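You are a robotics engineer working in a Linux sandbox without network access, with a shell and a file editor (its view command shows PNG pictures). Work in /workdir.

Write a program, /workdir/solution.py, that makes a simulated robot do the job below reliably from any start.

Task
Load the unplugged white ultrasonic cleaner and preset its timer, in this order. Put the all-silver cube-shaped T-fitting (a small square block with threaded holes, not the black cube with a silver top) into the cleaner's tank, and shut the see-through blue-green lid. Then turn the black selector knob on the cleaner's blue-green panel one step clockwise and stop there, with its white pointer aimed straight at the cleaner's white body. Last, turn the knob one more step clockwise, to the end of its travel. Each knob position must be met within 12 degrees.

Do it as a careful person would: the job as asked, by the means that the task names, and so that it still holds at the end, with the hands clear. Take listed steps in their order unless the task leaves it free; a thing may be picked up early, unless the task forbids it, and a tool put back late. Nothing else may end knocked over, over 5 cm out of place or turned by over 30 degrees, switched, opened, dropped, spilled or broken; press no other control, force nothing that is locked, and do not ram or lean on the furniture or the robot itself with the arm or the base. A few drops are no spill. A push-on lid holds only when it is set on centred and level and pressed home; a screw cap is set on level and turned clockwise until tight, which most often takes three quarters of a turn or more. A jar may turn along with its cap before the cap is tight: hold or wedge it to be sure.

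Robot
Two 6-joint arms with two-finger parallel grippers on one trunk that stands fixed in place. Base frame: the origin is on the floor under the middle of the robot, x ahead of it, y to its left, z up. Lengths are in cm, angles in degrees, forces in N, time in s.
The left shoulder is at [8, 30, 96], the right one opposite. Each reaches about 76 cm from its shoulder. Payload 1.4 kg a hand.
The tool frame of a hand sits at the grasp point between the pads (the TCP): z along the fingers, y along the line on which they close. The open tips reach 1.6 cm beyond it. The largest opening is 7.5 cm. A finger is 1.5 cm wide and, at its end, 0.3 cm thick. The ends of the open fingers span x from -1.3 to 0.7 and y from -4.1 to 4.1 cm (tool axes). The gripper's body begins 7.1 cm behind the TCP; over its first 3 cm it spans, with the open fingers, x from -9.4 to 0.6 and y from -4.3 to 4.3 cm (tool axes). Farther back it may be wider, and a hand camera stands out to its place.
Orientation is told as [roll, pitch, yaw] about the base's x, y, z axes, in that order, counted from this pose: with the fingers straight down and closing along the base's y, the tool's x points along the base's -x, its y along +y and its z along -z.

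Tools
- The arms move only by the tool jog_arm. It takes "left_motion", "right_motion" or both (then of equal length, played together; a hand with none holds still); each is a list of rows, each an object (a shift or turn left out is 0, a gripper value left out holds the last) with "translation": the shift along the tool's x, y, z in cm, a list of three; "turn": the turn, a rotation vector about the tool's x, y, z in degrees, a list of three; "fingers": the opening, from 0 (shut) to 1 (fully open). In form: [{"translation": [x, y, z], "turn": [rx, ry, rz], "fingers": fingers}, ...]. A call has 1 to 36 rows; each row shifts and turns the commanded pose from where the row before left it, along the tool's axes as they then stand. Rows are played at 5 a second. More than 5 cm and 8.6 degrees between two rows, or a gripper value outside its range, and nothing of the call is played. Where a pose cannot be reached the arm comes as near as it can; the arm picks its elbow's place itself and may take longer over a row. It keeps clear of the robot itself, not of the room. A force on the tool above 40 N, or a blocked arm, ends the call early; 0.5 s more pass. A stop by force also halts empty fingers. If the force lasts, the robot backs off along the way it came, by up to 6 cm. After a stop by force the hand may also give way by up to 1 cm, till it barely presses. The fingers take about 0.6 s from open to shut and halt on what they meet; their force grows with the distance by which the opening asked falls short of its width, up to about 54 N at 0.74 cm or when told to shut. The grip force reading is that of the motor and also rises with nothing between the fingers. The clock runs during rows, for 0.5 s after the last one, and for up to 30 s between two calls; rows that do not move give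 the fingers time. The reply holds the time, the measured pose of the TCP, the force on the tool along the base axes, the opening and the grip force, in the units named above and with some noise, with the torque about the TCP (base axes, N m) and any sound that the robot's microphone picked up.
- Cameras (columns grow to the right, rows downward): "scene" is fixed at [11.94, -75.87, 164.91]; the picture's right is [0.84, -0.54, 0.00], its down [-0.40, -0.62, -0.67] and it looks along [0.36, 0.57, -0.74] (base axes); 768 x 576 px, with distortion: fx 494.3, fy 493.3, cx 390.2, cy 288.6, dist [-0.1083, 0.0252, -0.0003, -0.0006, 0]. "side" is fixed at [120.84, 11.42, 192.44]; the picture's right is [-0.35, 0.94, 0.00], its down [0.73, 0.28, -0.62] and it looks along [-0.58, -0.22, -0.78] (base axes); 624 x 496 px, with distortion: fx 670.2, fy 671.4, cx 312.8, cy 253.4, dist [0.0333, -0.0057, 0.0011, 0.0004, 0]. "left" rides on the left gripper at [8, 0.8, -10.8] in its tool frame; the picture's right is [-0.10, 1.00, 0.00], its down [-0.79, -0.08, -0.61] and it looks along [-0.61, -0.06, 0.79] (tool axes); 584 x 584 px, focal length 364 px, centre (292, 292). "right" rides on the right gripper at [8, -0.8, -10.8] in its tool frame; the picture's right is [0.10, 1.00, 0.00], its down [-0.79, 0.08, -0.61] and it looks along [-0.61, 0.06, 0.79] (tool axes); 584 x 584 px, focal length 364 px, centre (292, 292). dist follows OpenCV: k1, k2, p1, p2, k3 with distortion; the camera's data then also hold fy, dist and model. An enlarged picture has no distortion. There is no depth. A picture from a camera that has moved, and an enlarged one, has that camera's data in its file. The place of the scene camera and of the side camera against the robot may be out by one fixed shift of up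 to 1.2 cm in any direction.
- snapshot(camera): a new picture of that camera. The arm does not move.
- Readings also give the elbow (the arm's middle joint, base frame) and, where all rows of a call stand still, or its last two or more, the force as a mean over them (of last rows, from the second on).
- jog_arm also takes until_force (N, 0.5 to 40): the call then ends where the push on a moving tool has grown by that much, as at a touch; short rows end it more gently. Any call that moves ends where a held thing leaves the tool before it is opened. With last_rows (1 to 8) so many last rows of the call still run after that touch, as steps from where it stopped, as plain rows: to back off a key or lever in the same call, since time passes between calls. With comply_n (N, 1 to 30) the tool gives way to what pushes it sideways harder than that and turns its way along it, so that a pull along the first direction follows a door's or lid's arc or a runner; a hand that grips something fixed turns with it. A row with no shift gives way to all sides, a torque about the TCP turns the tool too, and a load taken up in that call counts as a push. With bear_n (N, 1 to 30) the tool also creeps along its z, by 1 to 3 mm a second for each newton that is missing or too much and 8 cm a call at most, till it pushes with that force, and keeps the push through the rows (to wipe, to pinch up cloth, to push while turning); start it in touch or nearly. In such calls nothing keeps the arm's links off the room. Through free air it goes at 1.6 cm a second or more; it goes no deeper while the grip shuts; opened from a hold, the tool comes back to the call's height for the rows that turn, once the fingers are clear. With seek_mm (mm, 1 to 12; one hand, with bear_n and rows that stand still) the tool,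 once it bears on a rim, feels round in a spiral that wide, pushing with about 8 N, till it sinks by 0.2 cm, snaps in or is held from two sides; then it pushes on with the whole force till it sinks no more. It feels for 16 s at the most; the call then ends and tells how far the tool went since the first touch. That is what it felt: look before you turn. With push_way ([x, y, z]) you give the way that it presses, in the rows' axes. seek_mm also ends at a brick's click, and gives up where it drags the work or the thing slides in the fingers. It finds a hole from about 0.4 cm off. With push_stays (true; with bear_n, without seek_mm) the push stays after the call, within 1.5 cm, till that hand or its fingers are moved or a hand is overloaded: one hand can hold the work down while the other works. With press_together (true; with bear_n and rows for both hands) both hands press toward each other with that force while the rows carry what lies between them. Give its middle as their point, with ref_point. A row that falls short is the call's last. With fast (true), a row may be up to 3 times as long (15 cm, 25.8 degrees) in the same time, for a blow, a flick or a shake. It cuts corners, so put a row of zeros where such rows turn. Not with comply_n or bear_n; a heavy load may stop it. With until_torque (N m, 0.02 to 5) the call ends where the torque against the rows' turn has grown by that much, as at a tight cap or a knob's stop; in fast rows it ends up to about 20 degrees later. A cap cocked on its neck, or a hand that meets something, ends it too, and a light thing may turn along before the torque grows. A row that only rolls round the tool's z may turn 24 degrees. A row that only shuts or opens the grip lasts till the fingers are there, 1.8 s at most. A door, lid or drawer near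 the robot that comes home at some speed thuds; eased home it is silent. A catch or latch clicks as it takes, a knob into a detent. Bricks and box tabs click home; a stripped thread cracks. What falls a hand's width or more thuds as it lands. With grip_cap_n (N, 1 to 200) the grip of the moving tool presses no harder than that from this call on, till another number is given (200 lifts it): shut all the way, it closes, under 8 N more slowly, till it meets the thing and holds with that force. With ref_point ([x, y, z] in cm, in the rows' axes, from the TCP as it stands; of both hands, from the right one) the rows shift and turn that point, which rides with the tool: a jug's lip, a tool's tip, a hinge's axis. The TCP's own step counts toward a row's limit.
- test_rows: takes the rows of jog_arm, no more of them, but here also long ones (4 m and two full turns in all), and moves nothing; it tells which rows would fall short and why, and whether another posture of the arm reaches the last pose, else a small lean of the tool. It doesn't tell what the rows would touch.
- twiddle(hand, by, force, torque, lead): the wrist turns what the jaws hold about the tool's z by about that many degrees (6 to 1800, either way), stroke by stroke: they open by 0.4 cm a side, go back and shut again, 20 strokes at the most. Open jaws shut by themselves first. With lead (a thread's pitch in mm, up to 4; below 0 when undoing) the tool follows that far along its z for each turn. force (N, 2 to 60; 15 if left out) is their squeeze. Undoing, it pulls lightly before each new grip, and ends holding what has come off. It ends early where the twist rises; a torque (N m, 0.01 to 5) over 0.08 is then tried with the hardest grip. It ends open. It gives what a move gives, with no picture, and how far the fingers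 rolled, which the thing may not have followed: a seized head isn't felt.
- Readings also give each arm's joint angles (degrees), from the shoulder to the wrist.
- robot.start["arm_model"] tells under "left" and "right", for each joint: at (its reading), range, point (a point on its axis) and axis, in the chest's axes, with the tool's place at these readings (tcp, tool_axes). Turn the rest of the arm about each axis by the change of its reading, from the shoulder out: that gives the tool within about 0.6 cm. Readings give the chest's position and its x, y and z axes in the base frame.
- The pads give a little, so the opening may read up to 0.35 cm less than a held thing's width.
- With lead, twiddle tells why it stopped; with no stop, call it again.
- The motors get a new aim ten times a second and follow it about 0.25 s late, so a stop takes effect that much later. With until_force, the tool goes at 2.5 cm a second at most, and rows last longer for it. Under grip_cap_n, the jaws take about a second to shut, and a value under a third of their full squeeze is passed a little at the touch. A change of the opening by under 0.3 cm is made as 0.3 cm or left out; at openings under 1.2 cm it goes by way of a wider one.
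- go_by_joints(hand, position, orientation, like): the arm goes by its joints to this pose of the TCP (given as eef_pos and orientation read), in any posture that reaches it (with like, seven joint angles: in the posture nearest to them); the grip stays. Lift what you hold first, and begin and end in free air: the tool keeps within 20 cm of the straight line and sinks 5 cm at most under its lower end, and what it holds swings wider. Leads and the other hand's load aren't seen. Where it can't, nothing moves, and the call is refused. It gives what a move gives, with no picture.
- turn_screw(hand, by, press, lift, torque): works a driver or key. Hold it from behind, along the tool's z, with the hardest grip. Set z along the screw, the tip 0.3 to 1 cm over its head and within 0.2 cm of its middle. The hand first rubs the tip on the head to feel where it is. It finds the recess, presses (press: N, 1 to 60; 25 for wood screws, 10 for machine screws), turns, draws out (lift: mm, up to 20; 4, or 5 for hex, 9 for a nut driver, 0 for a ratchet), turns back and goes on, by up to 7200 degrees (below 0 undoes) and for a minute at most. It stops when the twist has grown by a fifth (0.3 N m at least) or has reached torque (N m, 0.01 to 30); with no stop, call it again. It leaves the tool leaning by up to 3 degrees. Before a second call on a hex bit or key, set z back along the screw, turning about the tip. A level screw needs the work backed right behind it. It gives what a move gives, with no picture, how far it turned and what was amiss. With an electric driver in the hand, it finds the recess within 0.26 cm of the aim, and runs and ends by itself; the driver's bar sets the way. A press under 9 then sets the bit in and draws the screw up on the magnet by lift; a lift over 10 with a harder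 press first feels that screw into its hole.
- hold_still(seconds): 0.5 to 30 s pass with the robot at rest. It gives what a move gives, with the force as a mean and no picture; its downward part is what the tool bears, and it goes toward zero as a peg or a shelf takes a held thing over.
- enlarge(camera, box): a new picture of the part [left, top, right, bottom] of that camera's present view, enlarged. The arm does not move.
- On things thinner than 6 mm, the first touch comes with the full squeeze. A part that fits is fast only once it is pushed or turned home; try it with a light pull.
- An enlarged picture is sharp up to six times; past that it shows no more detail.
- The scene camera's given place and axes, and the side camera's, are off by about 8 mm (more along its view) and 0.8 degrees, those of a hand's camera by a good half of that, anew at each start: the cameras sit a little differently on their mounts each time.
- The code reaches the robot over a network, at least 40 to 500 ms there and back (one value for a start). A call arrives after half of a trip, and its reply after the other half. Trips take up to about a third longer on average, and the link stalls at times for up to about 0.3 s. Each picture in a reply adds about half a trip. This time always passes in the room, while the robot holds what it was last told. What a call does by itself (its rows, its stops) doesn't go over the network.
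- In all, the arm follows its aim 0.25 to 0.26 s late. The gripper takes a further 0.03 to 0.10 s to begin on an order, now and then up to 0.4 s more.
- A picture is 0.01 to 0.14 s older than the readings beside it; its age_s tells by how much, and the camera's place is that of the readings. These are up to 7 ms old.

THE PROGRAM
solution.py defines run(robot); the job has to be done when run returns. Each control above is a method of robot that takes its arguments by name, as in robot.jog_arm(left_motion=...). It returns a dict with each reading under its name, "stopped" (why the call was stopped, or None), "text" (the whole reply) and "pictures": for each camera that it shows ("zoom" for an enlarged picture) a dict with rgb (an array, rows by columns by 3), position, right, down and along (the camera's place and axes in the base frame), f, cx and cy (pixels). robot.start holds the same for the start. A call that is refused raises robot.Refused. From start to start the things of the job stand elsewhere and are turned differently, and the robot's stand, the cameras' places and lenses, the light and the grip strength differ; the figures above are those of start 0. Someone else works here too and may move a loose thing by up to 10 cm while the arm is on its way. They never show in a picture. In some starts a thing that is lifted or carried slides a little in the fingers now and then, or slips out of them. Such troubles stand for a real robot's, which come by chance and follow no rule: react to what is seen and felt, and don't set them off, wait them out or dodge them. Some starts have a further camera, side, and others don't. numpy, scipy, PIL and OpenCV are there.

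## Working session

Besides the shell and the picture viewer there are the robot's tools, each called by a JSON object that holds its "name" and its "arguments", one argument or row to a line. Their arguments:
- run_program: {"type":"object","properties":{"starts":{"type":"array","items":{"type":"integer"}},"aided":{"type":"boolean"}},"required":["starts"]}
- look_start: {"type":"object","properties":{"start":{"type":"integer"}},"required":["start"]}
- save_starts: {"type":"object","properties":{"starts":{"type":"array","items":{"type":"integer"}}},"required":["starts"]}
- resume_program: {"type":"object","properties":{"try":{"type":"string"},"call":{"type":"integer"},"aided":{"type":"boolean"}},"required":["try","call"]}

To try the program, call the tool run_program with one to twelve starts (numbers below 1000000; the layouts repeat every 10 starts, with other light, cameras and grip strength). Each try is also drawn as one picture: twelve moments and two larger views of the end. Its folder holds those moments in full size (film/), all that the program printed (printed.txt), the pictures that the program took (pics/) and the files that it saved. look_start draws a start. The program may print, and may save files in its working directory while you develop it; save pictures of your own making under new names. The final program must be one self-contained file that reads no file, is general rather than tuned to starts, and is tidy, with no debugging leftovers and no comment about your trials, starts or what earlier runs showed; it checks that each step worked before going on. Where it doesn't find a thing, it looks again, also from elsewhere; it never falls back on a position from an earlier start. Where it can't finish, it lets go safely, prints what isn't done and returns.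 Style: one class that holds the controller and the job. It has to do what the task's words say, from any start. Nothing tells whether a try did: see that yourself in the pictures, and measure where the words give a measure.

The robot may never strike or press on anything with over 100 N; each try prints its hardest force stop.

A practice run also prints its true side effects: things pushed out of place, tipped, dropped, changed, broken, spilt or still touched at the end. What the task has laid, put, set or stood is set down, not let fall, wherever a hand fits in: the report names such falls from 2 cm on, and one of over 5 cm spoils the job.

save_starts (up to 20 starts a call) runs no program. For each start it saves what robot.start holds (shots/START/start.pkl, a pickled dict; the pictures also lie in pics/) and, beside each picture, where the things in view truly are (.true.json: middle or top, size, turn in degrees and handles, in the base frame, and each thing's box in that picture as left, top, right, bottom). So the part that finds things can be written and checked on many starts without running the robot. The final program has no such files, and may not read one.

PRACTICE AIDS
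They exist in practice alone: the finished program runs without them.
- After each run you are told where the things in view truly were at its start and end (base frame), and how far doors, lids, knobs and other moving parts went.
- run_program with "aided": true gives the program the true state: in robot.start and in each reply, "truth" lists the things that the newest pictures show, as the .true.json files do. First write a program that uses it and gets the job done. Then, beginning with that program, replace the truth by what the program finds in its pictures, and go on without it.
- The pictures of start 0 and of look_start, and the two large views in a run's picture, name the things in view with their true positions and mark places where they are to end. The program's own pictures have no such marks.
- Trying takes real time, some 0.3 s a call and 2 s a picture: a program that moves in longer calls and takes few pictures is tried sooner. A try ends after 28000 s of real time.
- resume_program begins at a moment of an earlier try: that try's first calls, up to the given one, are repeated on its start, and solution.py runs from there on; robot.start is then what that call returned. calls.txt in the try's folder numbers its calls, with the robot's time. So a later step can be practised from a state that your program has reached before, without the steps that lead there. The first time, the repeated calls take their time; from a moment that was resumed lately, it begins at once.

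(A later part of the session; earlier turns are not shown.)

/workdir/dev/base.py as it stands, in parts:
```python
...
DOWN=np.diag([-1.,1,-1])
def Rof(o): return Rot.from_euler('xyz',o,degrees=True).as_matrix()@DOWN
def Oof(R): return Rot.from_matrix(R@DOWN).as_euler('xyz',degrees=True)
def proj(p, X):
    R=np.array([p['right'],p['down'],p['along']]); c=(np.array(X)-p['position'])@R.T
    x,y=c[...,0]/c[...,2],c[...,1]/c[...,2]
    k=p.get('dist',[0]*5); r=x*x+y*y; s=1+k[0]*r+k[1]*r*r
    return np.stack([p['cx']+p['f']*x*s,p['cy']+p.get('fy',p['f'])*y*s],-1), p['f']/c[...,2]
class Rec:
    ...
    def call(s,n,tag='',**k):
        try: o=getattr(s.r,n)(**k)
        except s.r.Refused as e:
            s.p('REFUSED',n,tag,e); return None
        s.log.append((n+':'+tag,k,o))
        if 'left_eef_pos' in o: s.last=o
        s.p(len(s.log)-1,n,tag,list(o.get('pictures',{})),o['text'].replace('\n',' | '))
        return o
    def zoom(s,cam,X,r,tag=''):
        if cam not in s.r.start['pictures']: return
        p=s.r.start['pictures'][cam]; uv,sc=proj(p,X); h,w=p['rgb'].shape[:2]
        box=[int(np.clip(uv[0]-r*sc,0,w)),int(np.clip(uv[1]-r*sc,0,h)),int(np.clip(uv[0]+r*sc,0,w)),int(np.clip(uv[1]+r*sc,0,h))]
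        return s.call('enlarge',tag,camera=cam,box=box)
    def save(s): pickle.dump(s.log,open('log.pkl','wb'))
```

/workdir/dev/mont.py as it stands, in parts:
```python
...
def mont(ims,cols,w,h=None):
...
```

View /workdir/dev/m0.png

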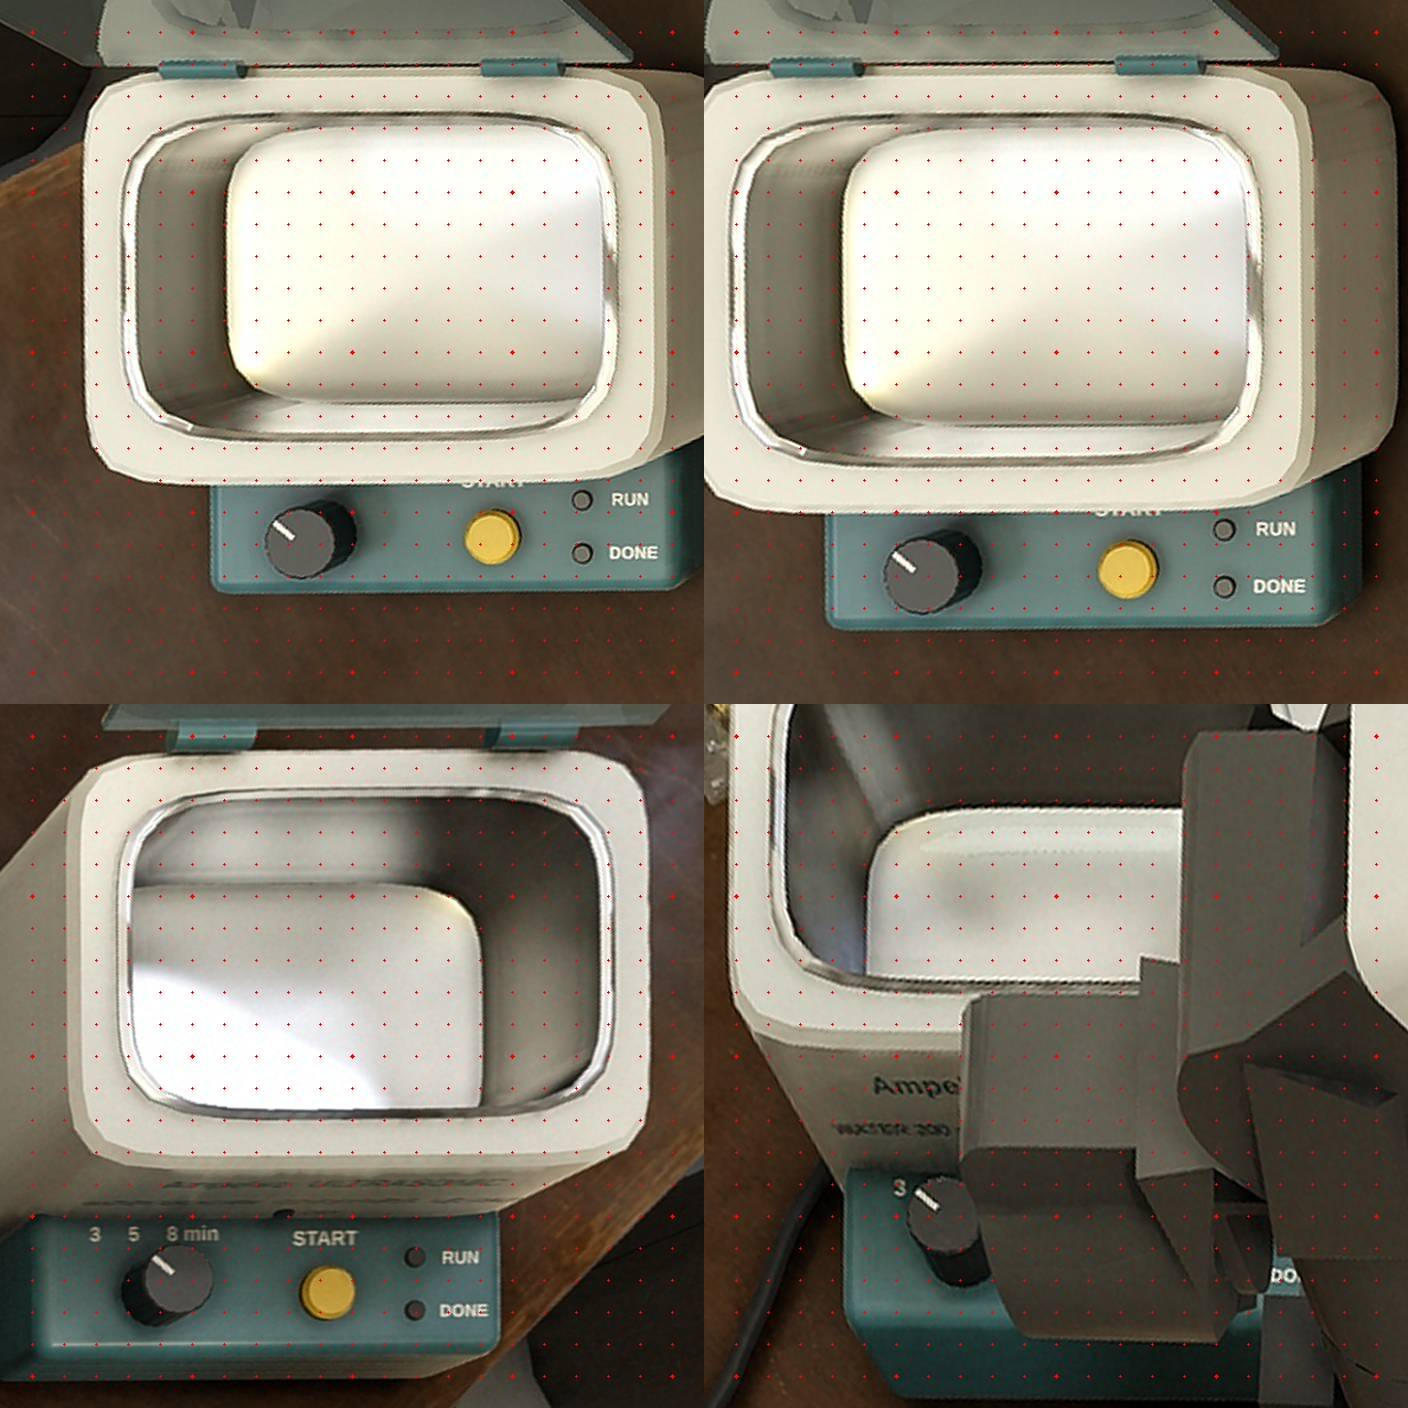

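```bash
cd /workdir; cat >> dev/base.py <<'E'
def rot(axis,deg): return Rot.from_rotvec(np.radians(np.asarray(deg,float))[...,None]*np.eye(3)['xyz'.index(axis)]).as_matrix()
BASE={'left':np.array([6.,30,96]),'right':np.array([6.,-30,96])}
L1,L2,L3,KINK=26.4,25.23,7.4,13.77
TOOL=np.array([4.4,0,16.65])
def myq(h,j):
    j=np.array(j,float); s=1 if h=='left' else -1
    return np.array([-s*j[0],j[1],j[3],j[4],s*(j[5]-90),s*j[6]])
def fk(h,q):
    q=np.asarray(q,float); a=np.radians(np.stack([q[...,1],q[...,1]+q[...,2]-KINK,q[...,1:4].sum(-1)],-1))
    r=2+np.sin(a)@[L1,L2,L3]; z=np.cos(a)@[L1,L2,L3]; az=np.radians(q[...,0])
    R=rot('z',q[...,0])@rot('y',q[...,1:4].sum(-1)-180)@rot('x',q[...,4])@rot('z',q[...,5])@DOWN
    return BASE[h]+np.stack([r*np.cos(az),r*np.sin(az),z],-1)+R@TOOL,R
def ik(h,p,R):
    w=p-R@TOOL-BASE[h]; az=np.degrees(np.arctan2(w[...,1],w[...,0]))
    M=rot('z',-az)@R@DOWN
    pitch=np.degrees(np.arctan2(M[...,0,2],M[...,2,2])); b=np.degrees(np.arcsin(np.clip(-M[...,1,2],-1,1))); c=np.degrees(np.arctan2(M[...,1,0],M[...,1,1]))
    s=np.radians(pitch+180); r=np.hypot(w[...,0],w[...,1])-2-L3*np.sin(s); z=w[...,2]-L3*np.cos(s)
    e=np.arccos(np.clip((r*r+z*z-L1*L1-L2*L2)/(2*L1*L2),-1,1))
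    q2=np.degrees(np.arctan2(r,z)-np.arctan2(L2*np.sin(e),L1+L2*np.cos(e))); q3=np.degrees(e)+KINK
    q=np.stack([az,q2,q3,pitch+180-q2-q3,b,c],-1)
    lo=np.array([-140,-88,KINK+10,-88,-88,-118]); hi=np.array([140,118,175,88,88,118])
    return q,np.minimum(q-lo,hi-q).min(-1)
E
python3 - <<'E'
import sys; sys.path.insert(0,'dev')
from base import *
L=pickle.load(open('runs/003_start0/log.pkl','rb'))
for i in (0,3,12,17,22,27):
    o=L[i][2]
    for h in ('right','left')[:1+(i==0)]:
        q=myq(h,o[h+'_joint angles']); p,R=fk(h,q); print(h,(p-o[h+'_eef_pos']).round(2),(Oof(R)-o[h+'_orientation']).round(1),(ik(h,p,R)[0]-q).round(3))
for s in range(4):
    d=pickle.load(open(f'shots/{s}/start.pkl','rb'))
    for h in ('left','right'):
        P=np.array(d['arm_model'][h]['point']); R=Rof(d[h+'_orientation']); c=d['pictures'][h]
        print(np.linalg.norm(np.diff(P,axis=0),axis=1).round(2), ((c['position']-d[h+'_eef_pos'])@R).round(2),(np.array([c['right'],c['down'],c['along']])@R).round(3).ravel())
E
cat dev/base.py > solution.py; cat >> solution.py <<'E'
def rows(p0,R0,ps,Rs,**k):
    out=[]
    for p,R in zip(ps,Rs):
        out.append(dict(translation=((p-p0)@R0).tolist(),turn=Rot.from_matrix(R0.T@R).as_rotvec(degrees=True).tolist(),**k)); p0,R0=p,R
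    return out
def goq(r,h,q,tag):
    q0=myq(h,r.last[h+'_joint angles'])
    for n in range(3,200):
        ps,Rs=fk(h,np.linspace(q0,q,n)); rr=rows(ps[0],Rs[0],ps[1:],Rs[1:])
        if max(np.linalg.norm(x['translation']) for x in rr)<4 and max(np.linalg.norm(x['turn']) for x in rr)<7.5: break
    for i in range(0,len(rr),36): r.call('jog_arm',tag,**{h+'_motion':rr[i:i+36]})
def run(robot):
    r=Rec(robot); T={t['name']:t for t in robot.start['truth']}
    rng=np.random.default_rng(int(robot.start['pictures']['scene']['f']))
    C=np.array(T['ultrasonic cleaner']['centre'])+[0,0,3]
    park={h:np.array([s*25,0,75,65,0,0.]) for h,s in (('left',1),('right',-1))}
    for h in park: goq(r,h,park[h],'park')
    for cam in ('scene','side'):
        r.call('snapshot',camera=cam); r.zoom(cam,C,17,'cleaner'); r.zoom(cam,T['tee fitting']['centre'],13,'tee')
    for h in ('left','right'):
        c=robot.start['pictures'][h]; R=Rof(robot.start[h+'_orientation'])
        cp=(c['position']-robot.start[h+'_eef_pos'])@R; cR=np.array([c['right'],c['down'],c['along']])@R
        q=rng.uniform([-60,-10,35,10,-45,-90],[60,80,120,83,45,90],(200000,6)); p,R=fk(h,q)
        v=np.einsum('ni,nij->nj',C-p-R@cp,R)@cR.T; uv=292+363.5*v[:,:2]/v[:,2:]
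        d=np.linalg.norm((p-C)[:,:2],axis=1)
        ok=(v[:,2]>15)&(v[:,2]<40)&(abs(uv[:,0]-292)<80)&(abs(uv[:,1]-180)<70)&(p[:,2]>104)&((p+R@cp)[:,2]>104)
        Q=q[ok][:14]; cur=park[h]
        while len(Q):
            i=np.argmin(np.linalg.norm(Q-cur,axis=1)); cur=Q[i]; Q=np.delete(Q,i,0)
            goq(r,h,cur,'look'); r.call('snapshot','look',camera=h)
        goq(r,h,park[h],'park'); r.call('snapshot','park',camera=h)
    r.save()
E
```

```text
right [ 0.03 -0.03 -0.01] [-0.  -0.  -0.1] [ 0.  0. -0. -0.  0.  0.]
left [-0.01  0.01 -0.01] [0.  0.  0.1] [-0. -0.  0.  0.  0.  0.]
right [ 0.   -0.01 -0.01] [ 0.  0. -0.] [ 0.  0.  0. -0. -0.  0.]
right [ 0.01 -0.03 -0.02] [0. 0. 0.] [ 0. -0.  0. -0.  0.  0.]
right [ 0.03  0.02 -0.02] [-0.1 -0.   0.1] [-0. -0.  0. -0.  0.  0.]
right [0.02 0.02 0.03] [-0.1 -0.   0.1] [-0.  0.  0. -0.  0.  0.]
right [ 0.01  0.   -0.02] [-0. -0.  0.] [-0.  0. -0.  0.  0.  0.]
[ 4.55  0.   26.39 25.23  8.38  5.3 ] [  7.99   0.75 -10.78] [-0.098  0.995 -0.001 -0.787 -0.078 -0.612 -0.609 -0.059  0.791]
[ 4.55  0.   26.4  25.22  8.39  5.3 ] [  7.99  -0.79 -10.81] [ 0.096  0.995 -0.001 -0.788  0.076 -0.612 -0.609  0.06   0.791]
[ 4.55  0.   26.4  25.22  8.39  5.29] [  7.97   0.86 -10.78] [-0.1    0.995  0.002 -0.788 -0.078 -0.61  -0.607 -0.062  0.792]
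[ 4.55  0.   26.4  25.22  8.39  5.3 ] [  7.96  -0.74 -10.85] [ 0.095  0.996  0.001 -0.788  0.075 -0.611 -0.608  0.057  0.792]
[ 4.55  0.   26.4  25.23  8.38  5.3 ] [  8.03   0.72 -10.76] [-0.096  0.995 -0.    -0.787 -0.076 -0.612 -0.609 -0.059  0.791]
[ 4.55  0.   26.4  25.22  8.39  5.3 ] [  8.03  -0.77 -10.8 ] [ 0.099  0.995  0.001 -0.786  0.079 -0.613 -0.61   0.06   0.79 ]
[ 4.55  0.   26.4  25.22  8.39  5.3 ] [  8.04   0.83 -10.78] [-0.099  0.995  0.001 -0.786 -0.078 -0.613 -0.61  -0.061  0.79 ]
[ 4.55  0.   26.4  25.23  8.38  5.3 ] [  7.99  -0.76 -10.81] [ 0.096  0.995  0.    -0.787  0.076 -0.613 -0.61   0.058  0.79 ]
```

{"name": "run_program", "arguments": {
  "starts": [0,3,7],
  "aided": true
}}

```text
start 0: the program ran to its end; ended at 85 s after 68 calls; force stops 0; side effects: none; picture: runs/004_start0/film.png
truly, at the start (base frame, cm): tee fitting middle [64.2, -38.0, 77.0], turned -127.0 degrees; ultrasonic cleaner middle [57.7, -6.8, 81.4], turned -41.0 degrees; cleaner lid middle [65.0, 1.4, 93.7], turned to 105.0 degrees (shut 0.0, open 105.0); cleaner timer dial middle [50.3, -9.3, 81.9], turned to -50.0 degrees (shut -50.0, open 50.0); zip bag middle [37.3, -52.3, 76.4], turned -135.0 degrees; zip bag middle [39.5, -50.8, 76.5], turned -135.0 degrees; zip bag middle [43.5, -49.4, 76.6], turned -135.0 degrees; zip bag middle [40.7, -46.6, 76.6], turned -136.0 degrees; zip bag middle [42.2, -50.5, 77.0], turned -139.0 degrees; zip bag middle [45.3, -44.7, 76.4], turned -135.0 degrees; foil pouch middle [49.0, -66.0, 76.9], turned -136.0 degrees; fitting collar middle [51.2, -50.7, 77.6], turned 175.0 degrees; wide compression fitting middle [51.2, -50.7, 77.1], turned 175.0 degrees; foil pouch middle [52.6, -59.3, 77.0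], turned -135.0 degrees; fitting collar middle [52.7, -48.4, 77.6], turned 30.0 degrees; fitting collar middle [46.7, -38.6, 77.6], turned -135.0 degrees
truly, at the end (base frame, cm): tee fitting middle [64.2, -38.0, 77.0], turned -127.0 degrees; ultrasonic cleaner middle [57.7, -6.8, 81.4], turned -41.0 degrees; cleaner lid middle [65.0, 1.4, 93.7], turned to 105.0 degrees (shut 0.0, open 105.0); cleaner timer dial middle [50.3, -9.3, 81.9], turned to -50.0 degrees (shut -50.0, open 50.0); zip bag middle [42.2, -50.5, 77.0], turned -139.0 degrees; zip bag middle [40.7, -46.6, 76.6], turned -136.0 degrees; zip bag middle [39.5, -50.8, 76.5], turned -135.0 degrees; fitting collar middle [46.7, -38.6, 77.6], turned -135.0 degrees; zip bag middle [43.5, -49.4, 76.6], turned -135.0 degrees; zip bag middle [45.3, -44.7, 76.4], turned -135.0 degrees; barbed fitting middle [46.7, -38.6, 77.1], turned -135.0 degrees; zip bag middle [37.3, -52.3, 76.4], turned -135.0 degrees; fitting collar middle [48.1, -36.1, 77.4], turned -63.0 degrees; fitting collar middle [51.2, -50.7, 77.6], turned 175.0 degrees; fitting collar middle [49.8, -37.9, 77.4], turned -35.0 degrees; fitting collar middle [52.7, -48.4, 77.6], turned 30.0 degrees
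truly, parts that move: cleaner lid turns from 0 (shut) to 105 (open) degrees: 105 at the start, 105 to 105 on the way, 105 at the end; cleaner timer dial turns from -50 (shut) to 50 (open) degrees: -50 at the start, -50 to -50 on the way, -50 at the end; cleaner start button slides from 0 (shut) to 2 (open) mm: -0 at the start, -0 to -0 on the way, -0 at the end; elbow fitting swivel turns from 0 (shut) to 360 (open) degrees: -0 at the start, -0 to -0 on the way, -0 at the end; elbow fitting swivel turns from 0 (shut) to 360 (open) degrees: -0 at the start, -0 to -0 on the way, -0 at the end; elbow fitting swivel turns from 0 (shut) to 360 (open) degrees: -0 at the start, -0 to -0 on the way, -0 at the end; elbow fitting swivel turns from 0 (shut) to 360 (open) degrees: -0 at the start, -0 to -0 on the way, -0 at the end

start 3: the program ran to its end; ended at 61 s after 68 calls; force stops 0; side effects: none; picture: runs/004_start3/film.png
truly, at the start (base frame, cm): tee fitting middle [64.2, -31.0, 77.0], turned -127.0 degrees; ultrasonic cleaner middle [59.4, 8.0, 81.5], turned -180.0 degrees; cleaner lid middle [59.4, -3.0, 93.7], turned to 105.0 degrees (shut 0.0, open 105.0); cleaner timer dial middle [63.4, 14.8, 82.0], turned to -50.0 degrees (shut -50.0, open 50.0); fitting collar middle [46.7, -31.6, 77.6], turned -135.0 degrees; barbed fitting middle [46.7, -31.6, 77.1], turned -135.0 degrees; fitting collar middle [48.1, -29.0, 77.4], turned -63.0 degrees; hose fitting middle [48.1, -29.0, 76.9], turned -63.0 degrees; fitting collar middle [49.8, -30.8, 77.4], turned -35.0 degrees; zip bag middle [45.3, -37.7, 76.4], turned -135.0 degrees; zip bag middle [40.7, -39.5, 76.6], turned -136.0 degrees; fitting collar middle [50.0, -27.0,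 77.4], turned -61.0 degrees; hose fitting middle [49.8, -30.8, 76.9], turned -35.0 degrees; hose fitting middle [50.0, -27.0, 76.9], turned -61.0 degrees; zip bag middle [42.2, -43.5, 77.0], turned -139.0 degrees; fitting collar middle [51.6, -28.7, 77.4], turned -33.0 degrees
truly, at the end (base frame, cm): tee fitting middle [64.2, -31.0, 77.0], turned -127.0 degrees; ultrasonic cleaner middle [59.4, 8.0, 81.5], turned -180.0 degrees; cleaner lid middle [59.4, -3.0, 93.7], turned to 105.0 degrees (shut 0.0, open 105.0); cleaner timer dial middle [63.4, 14.8, 82.0], turned to -50.0 degrees (shut -50.0, open 50.0); zip bag middle [42.2, -43.5, 77.0], turned -139.0 degrees; zip bag middle [43.5, -42.3, 76.6], turned -135.0 degrees; zip bag middle [39.5, -43.7, 76.5], turned -135.0 degrees; zip bag middle [37.3, -45.2, 76.4], turned -135.0 degrees; zip bag middle [40.7, -39.5, 76.6], turned -136.0 degrees; fitting collar middle [51.2, -43.6, 77.6], turned 175.0 degrees; zip bag middle [45.3, -37.7, 76.4], turned -135.0 degrees; fitting collar middle [52.7, -41.4, 77.6], turned 30.0 degrees; wide compression fitting middle [51.2, -43.6, 77.1], turned 175.0 degrees; fitting collar middle [46.7, -31.6, 77.6], turned -135.0 degrees; wide compression fitting middle [52.7, -41.4, 77.1], turned 30.0 degrees; foil pouch middle [52.6, -52.2, 77.0], turned -135.0 degrees
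truly, parts that move: cleaner lid turns from 0 (shut) to 105 (open) degrees: 105 at the start, 105 to 105 on the way, 105 at the end; cleaner timer dial turns from -50 (shut) to 50 (open) degrees: -50 at the start, -50 to -50 on the way, -50 at the end; cleaner start button slides from 0 (shut) to 2 (open) mm: -0 at the start, -0 to -0 on the way, -0 at the end; elbow fitting swivel turns from 0 (shut) to 360 (open) degrees: -0 at the start, -0 to -0 on the way, -0 at the end; elbow fitting swivel turns from 0 (shut) to 360 (open) degrees: -0 at the start, -0 to -0 on the way, -0 at the end; elbow fitting swivel turns from 0 (shut) to 360 (open) degrees: -0 at the start, -0 to -0 on the way, -0 at the end; elbow fitting swivel turns from 0 (shut) to 360 (open) degrees: -0 at the start, -0 to -0 on the way, -0 at the end

start 7: the program ran to its end; ended at 96 s after 68 calls; force stops 0; side effects: none; picture: runs/004_start7/film.png
truly, at the start (base frame, cm): tee fitting middle [60.7, -34.5, 77.0], turned -127.0 degrees; ultrasonic cleaner middle [53.2, -1.1, 81.4], turned -111.0 degrees; cleaner lid middle [63.4, -5.1, 93.7], turned to 105.0 degrees (shut 0.0, open 105.0); cleaner timer dial middle [48.3, 5.1, 81.9], turned to -50.0 degrees (shut -50.0, open 50.0); zip bag middle [33.8, -48.7, 76.4], turned -135.0 degrees; zip bag middle [35.9, -47.3, 76.5], turned -135.0 degrees; zip bag middle [40.0, -45.9, 76.6], turned -135.0 degrees; zip bag middle [38.7, -47.0, 77.0], turned -139.0 degrees; zip bag middle [37.1, -43.0, 76.6], turned -136.0 degrees; foil pouch middle [45.5, -62.5, 76.9], turned -136.0 degrees; zip bag middle [41.8, -41.2, 76.4], turned -135.0 degrees; foil pouch middle [49.1, -55.8, 77.0], turned -135.0 degrees; fitting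 collar middle [47.7, -47.1, 77.6], turned 175.0 degrees; wide compression fitting middle [47.7, -47.1, 77.1], turned 175.0 degrees; fitting collar middle [49.2, -44.9, 77.6], turned 30.0 degrees; foil pouch middle [51.0, -63.1, 77.0], turned -136.0 degrees
truly, at the end (base frame, cm): tee fitting middle [60.7, -34.5, 77.0], turned -127.0 degrees; ultrasonic cleaner middle [53.2, -1.1, 81.4], turned -111.0 degrees; cleaner lid middle [63.4, -5.1, 93.7], turned to 105.0 degrees (shut 0.0, open 105.0); cleaner timer dial middle [48.3, 5.1, 81.9], turned to -50.0 degrees (shut -50.0, open 50.0); zip bag middle [38.7, -47.0, 77.0], turned -139.0 degrees; fitting collar middle [47.7, -47.1, 77.6], turned 175.0 degrees; zip bag middle [40.0, -45.9, 76.6], turned -135.0 degrees; zip bag middle [37.1, -43.0, 76.6], turned -136.0 degrees; fitting collar middle [49.2, -44.9, 77.6], turned 30.0 degrees; zip bag middle [35.9, -47.3, 76.5], turned -135.0 degrees; zip bag middle [41.8, -41.2, 76.4], turned -135.0 degrees; fitting collar middle [43.1, -35.1, 77.6], turned -135.0 degrees; wide compression fitting middle [47.7, -47.1, 77.1], turned 175.0 degrees; zip bag middle [33.8, -48.7, 76.4], turned -135.0 degrees; wide compression fitting middle [49.2, -44.9, 77.1], turned 30.0 degrees; barbed fitting middle [43.1, -35.1, 77.1], turned -135.0 degrees
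truly, parts that move: cleaner lid turns from 0 (shut) to 105 (open) degrees: 105 at the start, 105 to 105 on the way, 105 at the end; cleaner timer dial turns from -50 (shut) to 50 (open) degrees: -50 at the start, -50 to -50 on the way, -50 at the end; cleaner start button slides from 0 (shut) to 2 (open) mm: -0 at the start, -0 to -0 on the way, -0 at the end; elbow fitting swivel turns from 0 (shut) to 360 (open) degrees: -0 at the start, -0 to -0 on the way, -0 at the end; elbow fitting swivel turns from 0 (shut) to 360 (open) degrees: -0 at the start, -0 to -0 on the way, -0 at the end; elbow fitting swivel turns from 0 (shut) to 360 (open) degrees: -0 at the start, -0 to -0 on the way, -0 at the end; elbow fitting swivel turns from 0 (shut) to 360 (open) degrees: -0 at the start, -0 to -0 on the way, -0 at the end
```

```bash
cd /workdir; cat > dev/model.py <<'E'
from base import *
PAR=dict(ba=9.2,bb=6.7,bn=8.,bz=10.2,bc=.3,bt=10.6,b0=.3,ra=7.75,rb=5.1,rn=4.5,rz=10.7,pa=7.7,py=-11.1,pz=5.,pc=.4,p0=.1,kr=1.1,kz=6.8,ux=2.,uy=-9.,ur=.82,uz=5.5,
 hx=5.,hl=1.25,hr=.3,la=8.6,l0=.2,l1=13.,n0=-.15,n1=.15,ha=2.4,hs=11.2,hn=2.85)
def ring(a,b,z,n=2,c=(0,0),k=48):
    t=np.arange(k)*2*np.pi/k; x,y=np.cos(t),np.sin(t); s=(abs(x)**n+abs(y)**n)**(-1/n)
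    return np.stack([c[0]+a*x*s,c[1]+b*y*s,np.full(k,z)],-1)
def grid(*ax): return np.stack(np.meshgrid(*ax,indexing='ij'),-1).reshape(-1,len(ax)).astype(float)
HINGE=np.array([0,6.8,11.1])
def lidpts(P,ang): return HINGE+(np.asarray(P,float)*[1,-1,1])@rot('x',-ang).T
def solids(p,ang=105):
    body=np.vstack([ring(p['ba'],p['bb'],p['b0'],p['bn']),ring(p['ba'],p['bb'],p['bz'],p['bn']),ring(p['ba']-p['bc'],p['bb']-p['bc'],p['bt'],p['bn'])])
    d=grid(*[[-1,0,1]]*3); d=d[abs(d).sum(1)>0]; d/=np.linalg.norm(d,axis=1)[:,None]; c=p['pc']
    panel=(grid([-p['pa']+c,p['pa']-c],[p['py']+c,-6.],[p['p0']+c,p['pz']-c])[:,None]+c*d).reshape(-1,3)
    knob=np.vstack([ring(p['kr'],p['kr'],z,2,(-4,-9),24) for z in (5,p['kz'])])
    but=np.vstack([ring(p['ur'],p['ur'],z,2,(p['ux'],p['uy']),24) for z in (5.1,p['uz'])])
    hs=[np.vstack([ring(p['hr'],p['hr'],s*p['hx']+e*p['hl'],2,(6.8,11.1),12)[:,[2,0,1]] for e in (-1,1)]) for s in (-1,1)]
    lid=lidpts(grid([-p['la'],p['la']],[p['l0'],p['l1']],[p['n0'],p['n1']]),ang)
    return dict(body=body,panel=panel,knob=knob,button=but,h1=hs[0],h2=hs[1],lid=lid,rim=ring(p['ra'],p['rb'],p['rz'],p['rn']))
def hidden(X,eye,p):
    d=eye-X; d/=np.linalg.norm(d,axis=1)[:,None]
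    S=X[:,None]+d[:,None]*np.arange(.15,14,.25)[:,None]; x,y,z=S.transpose(2,0,1)
    h=((abs(x/(p['ba']-.15))**8+abs(y/(p['bb']-.15))**8<1)&(z<p['bz']+.1))
    h|=(abs(x)<p['pa']-.2)&(y>p['py']+.2)&(y<0)&(z<p['pz']-.2)
    h|=(np.hypot(x+4,y+9)<p['kr']-.1)&(z<p['kz']-.1)
    return h.any(1)
def samples(S,cam,p,step=.35):
    "-> list of (name,i,j,t), normals"
    out=[]
    for n,V in S.items():
        uv,sc=proj(cam,V)
        if sc.min()<=0: continue
        H=cv2.convexHull(uv.astype('f'),returnPoints=False).ravel(); J=np.roll(H,-1)
        l=np.linalg.norm(V[J]-V[H],axis=1); cl=np.r_[0,np.cumsum(l)]; s=np.arange(step/2,cl[-1],step*(.6 if n in('knob','button') else 1))
        k=np.searchsorted(cl,s)-1; t=(s-cl[k])/l[k]
        X=V[H[k]]*(1-t[:,None])+V[J[k]]*t[:,None]; e=uv[J[k]]-uv[H[k]]; nr=np.stack([e[:,1],-e[:,0]],-1)/np.linalg.norm(e,axis=1)[:,None]
        ok=~hidden(X,cam['position'],p)
        out.append((n,H[k][ok],J[k][ok],t[ok],nr[ok]))
    return out
def pts(S,sm): return np.vstack([S[n][i]*(1-t[:,None])+S[n][j]*t[:,None] for n,i,j,t,_ in sm])
def incl(cam,o,R):
    c=dict(cam); c['position']=(cam['position']-o)@R
    for k in ('right','down','along'): c[k]=cam[k]@R
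    return c
def moved(cam,x,piv=np.array([0,0,8.])):
    R=Rot.from_rotvec(x[3:]).as_matrix(); c=dict(cam); c['position']=piv+R@(cam['position']-piv)+x[:3]
    for k in ('right','down','along'): c[k]=R@cam[k]
    return c
def truepose(tr):
    T={t['name']:t for t in tr}; c=T['ultrasonic cleaner']; a=np.array(T['cleaner lid']['pivot']); yaw=c['yaw']
    R=rot('z',yaw); return np.array([*(np.array(c['centre'])+R@[0,2.2,0])[:2],76]),R
def chans(rgb):
    f=np.log(rgb.astype('f')+12); r,g,b=f.transpose(2,0,1)
    return dict(l=(r+g+b)/3,teal=(g+b)/2-r,yel=(r+g)/2-b)
def draw(cam,p=PAR,ang=105,s=1):
    S=solids(p,ang); uv,_=proj(cam,pts(S,samples(S,cam,p))); im=cv2.resize(cam['rgb'][...,::-1],None,fx=s,fy=s,interpolation=cv2.INTER_CUBIC)
    for u in uv: cv2.circle(im,(int(round((u[0]*s-.5)*8)),int(round((u[1]*s-.5)*8))),6,(0,0,255),-1,cv2.LINE_AA,3)
    return im
E
python3 - <<'E'
import sys; sys.path.insert(0,'dev')
from model import *; from mont import mont
ims=[]
for s in (0,3,7):
    L=pickle.load(open(f'runs/004_start{s}/log.pkl','rb')); o,R=truepose(L[0][2]['truth'])
    V=[list(x['pictures'].values())[0] for n,k,x in L if n=='snapshot:look']
    ims+=[draw(incl(V[i],o,R)) for i in (2,12,20)]
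cv2.imwrite('dev/m0.png',mont(ims,3,500))
E
```

```text
(no output)
```

View /workdir/dev/m0.png

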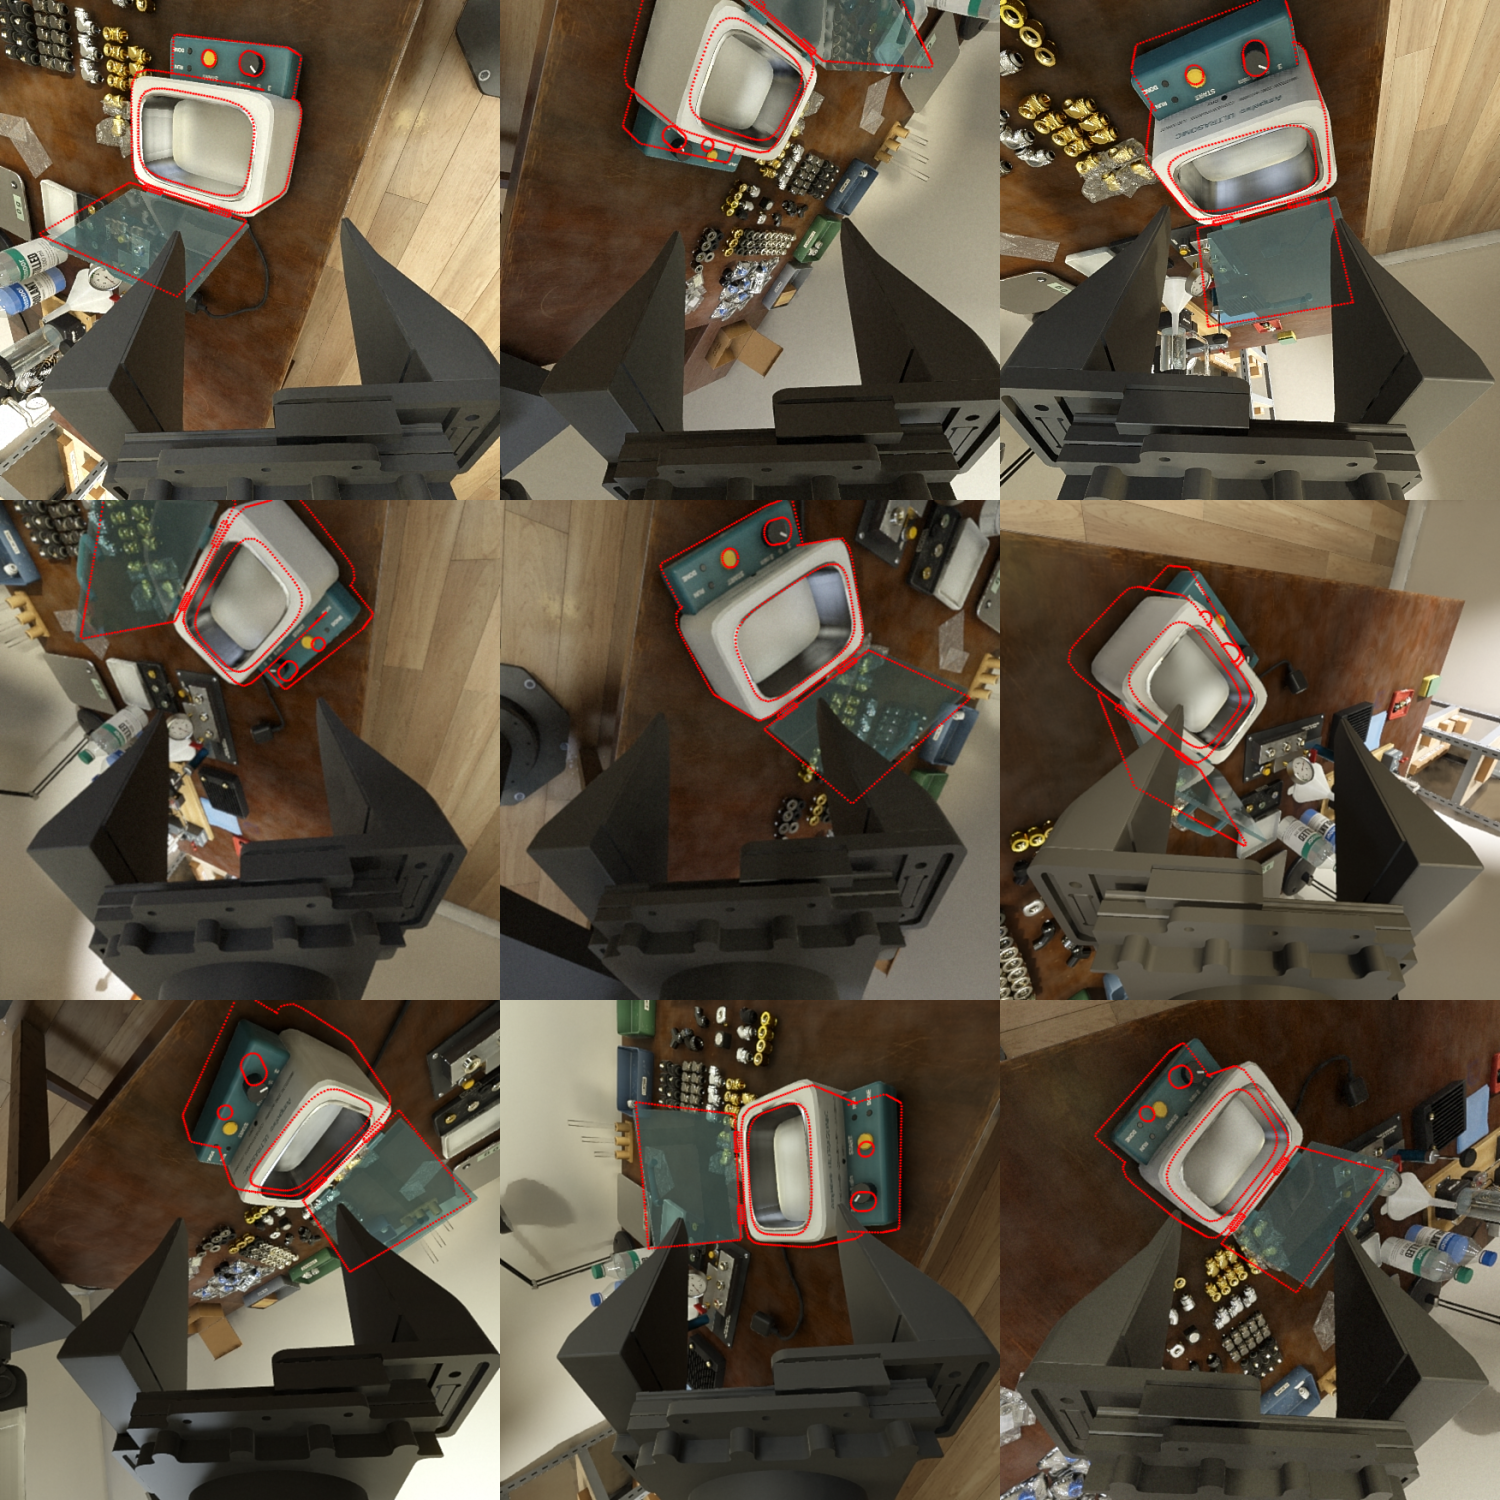

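```bash
cd /workdir; python3 - <<'E'
import sys; sys.path.insert(0,'dev')
from model import *; from mont import mont
L=pickle.load(open('runs/003_start0/log.pkl','rb'))
ims=[]
for i in (19,29):
    im=L[i][2]['pictures']['right']['rgb'][220:,:,::-1]; im=(255*(im/255)**.55).astype(np.uint8)
    im=cv2.resize(im,None,fx=2.5,fy=2.5,interpolation=cv2.INTER_CUBIC); ims.append(im)
cv2.imwrite('dev/m0.png',np.vstack(ims))
E
```

```text
(no output)
```

View /workdir/dev/m0.png

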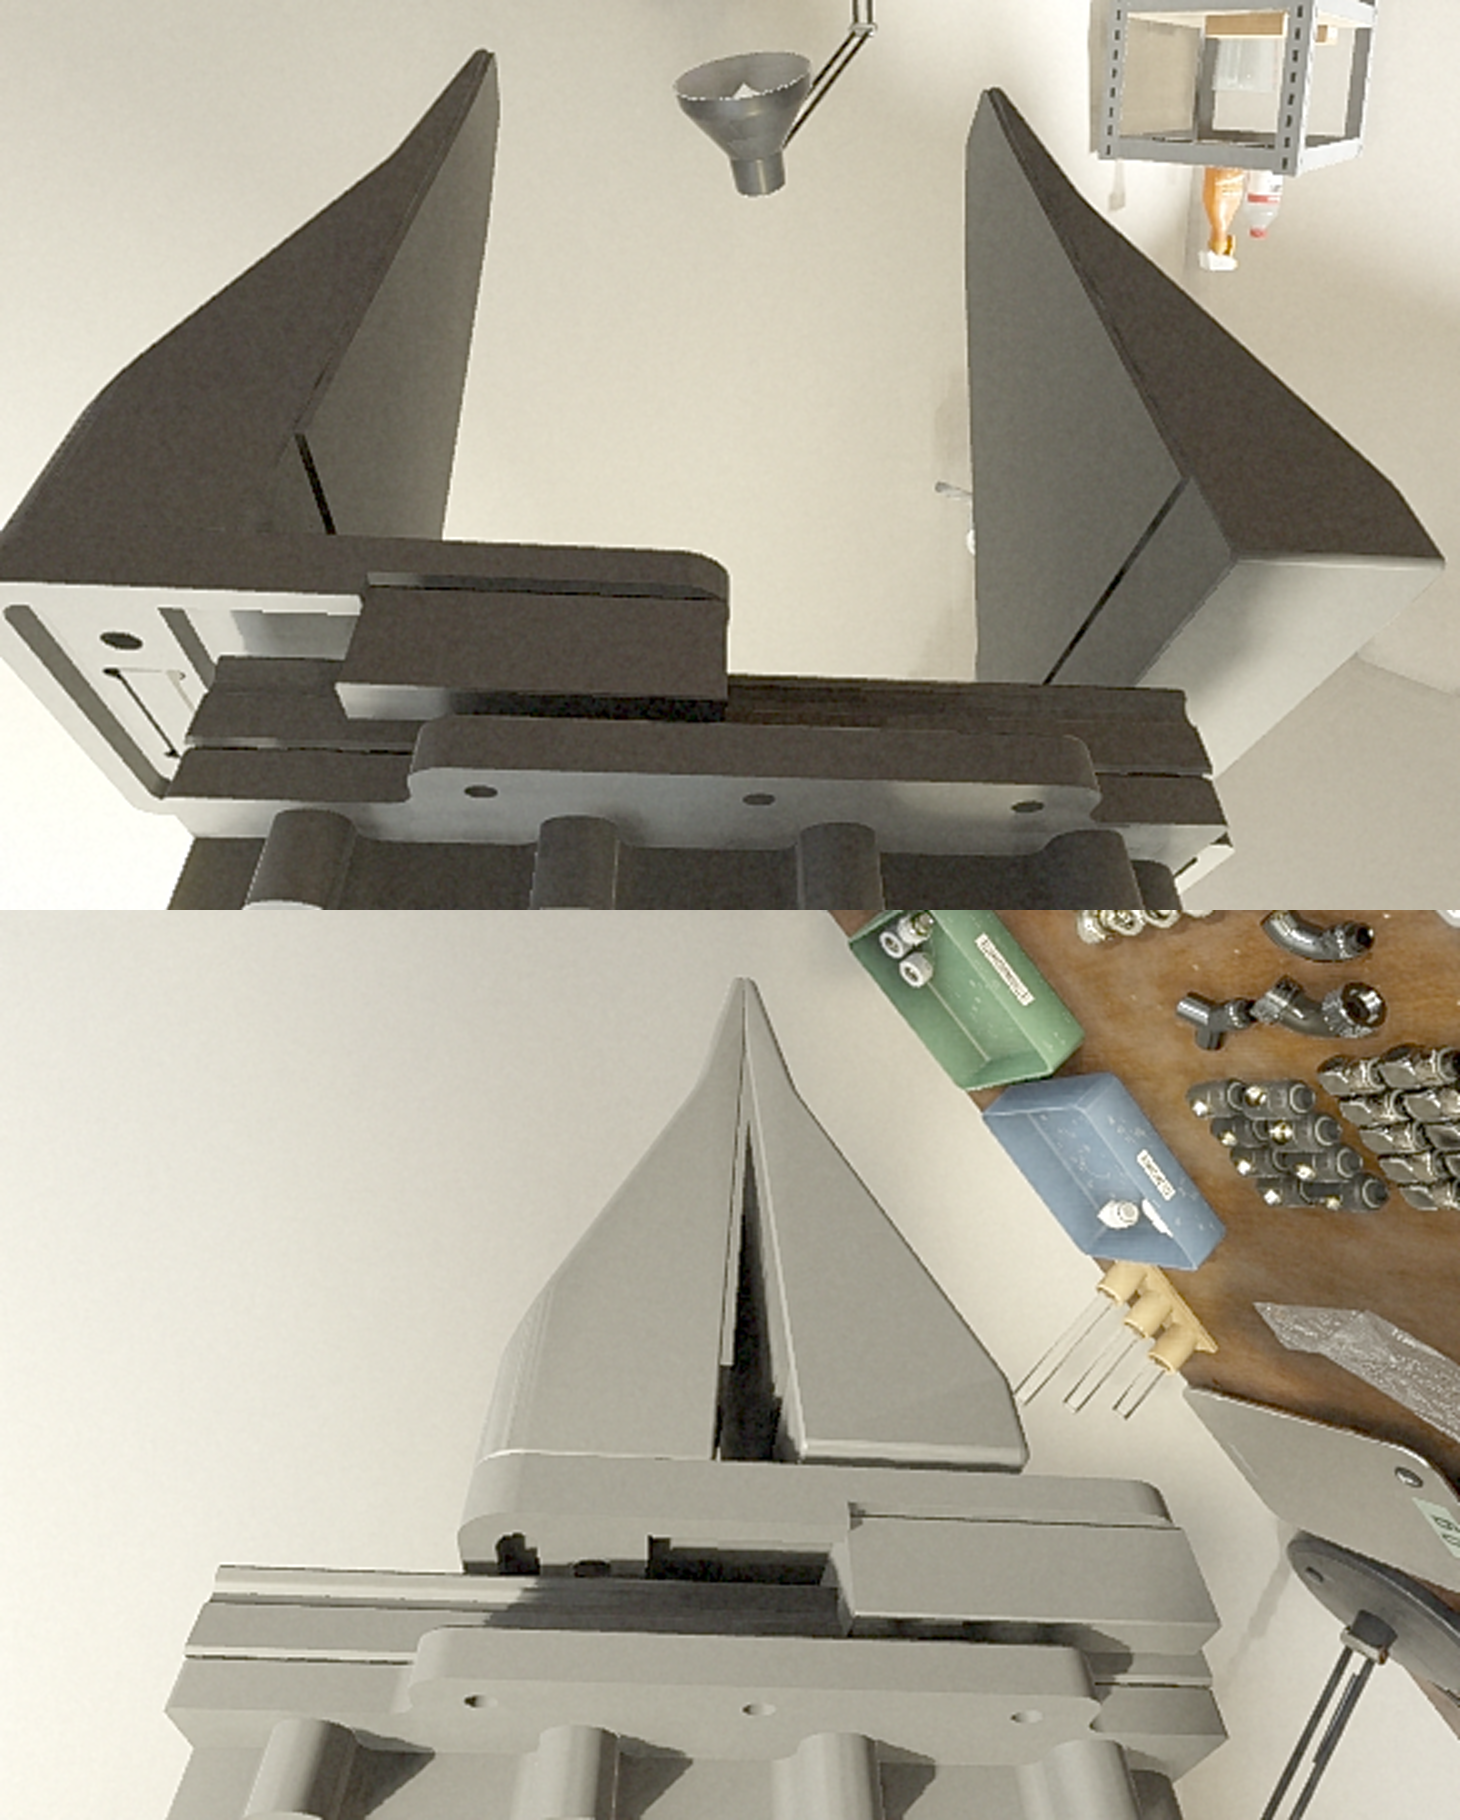

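```bash
cd /workdir; python3 - <<'E'
import sys; sys.path.insert(0,'dev')
from model import *
L=pickle.load(open('runs/003_start0/log.pkl','rb'))
o=L[18][2]; c=incl(L[19][2]['pictures']['right'],np.array(o['right_eef_pos']),Rof(o['right_orientation']))
def ray(u):
    d=c['right']*(u[0]/2.5-292)/363.5+c['down']*(u[1]/2.5+220-292)/363.5+c['along']; return d/np.linalg.norm(d)
def tri(n,a,b,s):
    A=np.stack([ray(a),-ray(b)],1); t=np.linalg.lstsq(A,[0,s*3.745,0],rcond=None)[0]
    print(n,(c['position']+t[1]*ray(b)).round(2),np.linalg.norm(A@t-[0,s*3.745,0]).round(3))
tri('Ltip in',(494,53),(744,68),-1);tri('Ltip out',(478,51),(735,69),-1);tri('Lkink',(392,156),(697,180),-1);tri('Lkink2',(105,388),(512,430),-1);tri('Lpad',(303,432),(733,455),-1);tri('rack',(726,698),(1220,717),-1)
tri('Rtip in',(983,92),(744,68),1);tri('Rtip out',(1002,92),(754,70),1);tri('Rkink',(1078,192),(797,182),1);tri('Rkink2',(1398,487),(1008,470),1);tri('Rbase out',(1445,562),(1028,540),1);tri('Rbase in',(1232,555),(805,532),1)
for n,u,s in (('Lfar tip',(499,100),-1),('Lfar',(443,538),-1),('Ltip',(494,53),-1),('Lpad',(303,432),-1),('Rtip',(983,92),1),('Rfar tip',(966,145),1),('Rfar',(976,675),1),('Rpad',(1188,480),1),('Rpad2',(1047,682),1)):
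    d=ray(u); t=(s*3.745+.1-c['position'][1])/d[1]; print(n,(c['position']+t*d).round(2))
E
```

```text
Ltip in [0.93 0.07 1.12] 0.087
Ltip out [ 1.1  -0.08  0.8 ] 0.05
Lkink [ 1.01 -0.56 -1.83] 0.009
Lkink2 [ 0.7  -2.18 -5.48] 0.159
Lpad [ 1.1  -0.13 -5.89] 0.018
rack [ 0.95  3.57 -7.86] 0.013
Rtip in [0.86 0.08 1.25] 0.062
Rtip out [1.11 0.2  0.79] 0.019
Rkink [ 0.84  0.74 -1.49] 0.152
Rkink2 [ 1.08  2.39 -5.87] 0.052
Rbase out [ 1.08  2.39 -6.56] 0.004
Rbase in [ 1.01  0.49 -6.55] 0.001
Lfar tip [ 0.03 -3.64  1.07]
Lfar [-3.92 -3.64 -3.92]
Ltip [ 0.93 -3.64  0.97]
Lpad [ 1.61 -3.64 -6.28]
Rtip [0.78 3.84 1.27]
Rfar tip [-0.26  3.84  1.28]
Rfar [-4.81  3.84 -5.03]
Rpad [ 1.43  3.84 -6.11]
Rpad2 [-2.56  3.84 -6.09]
```

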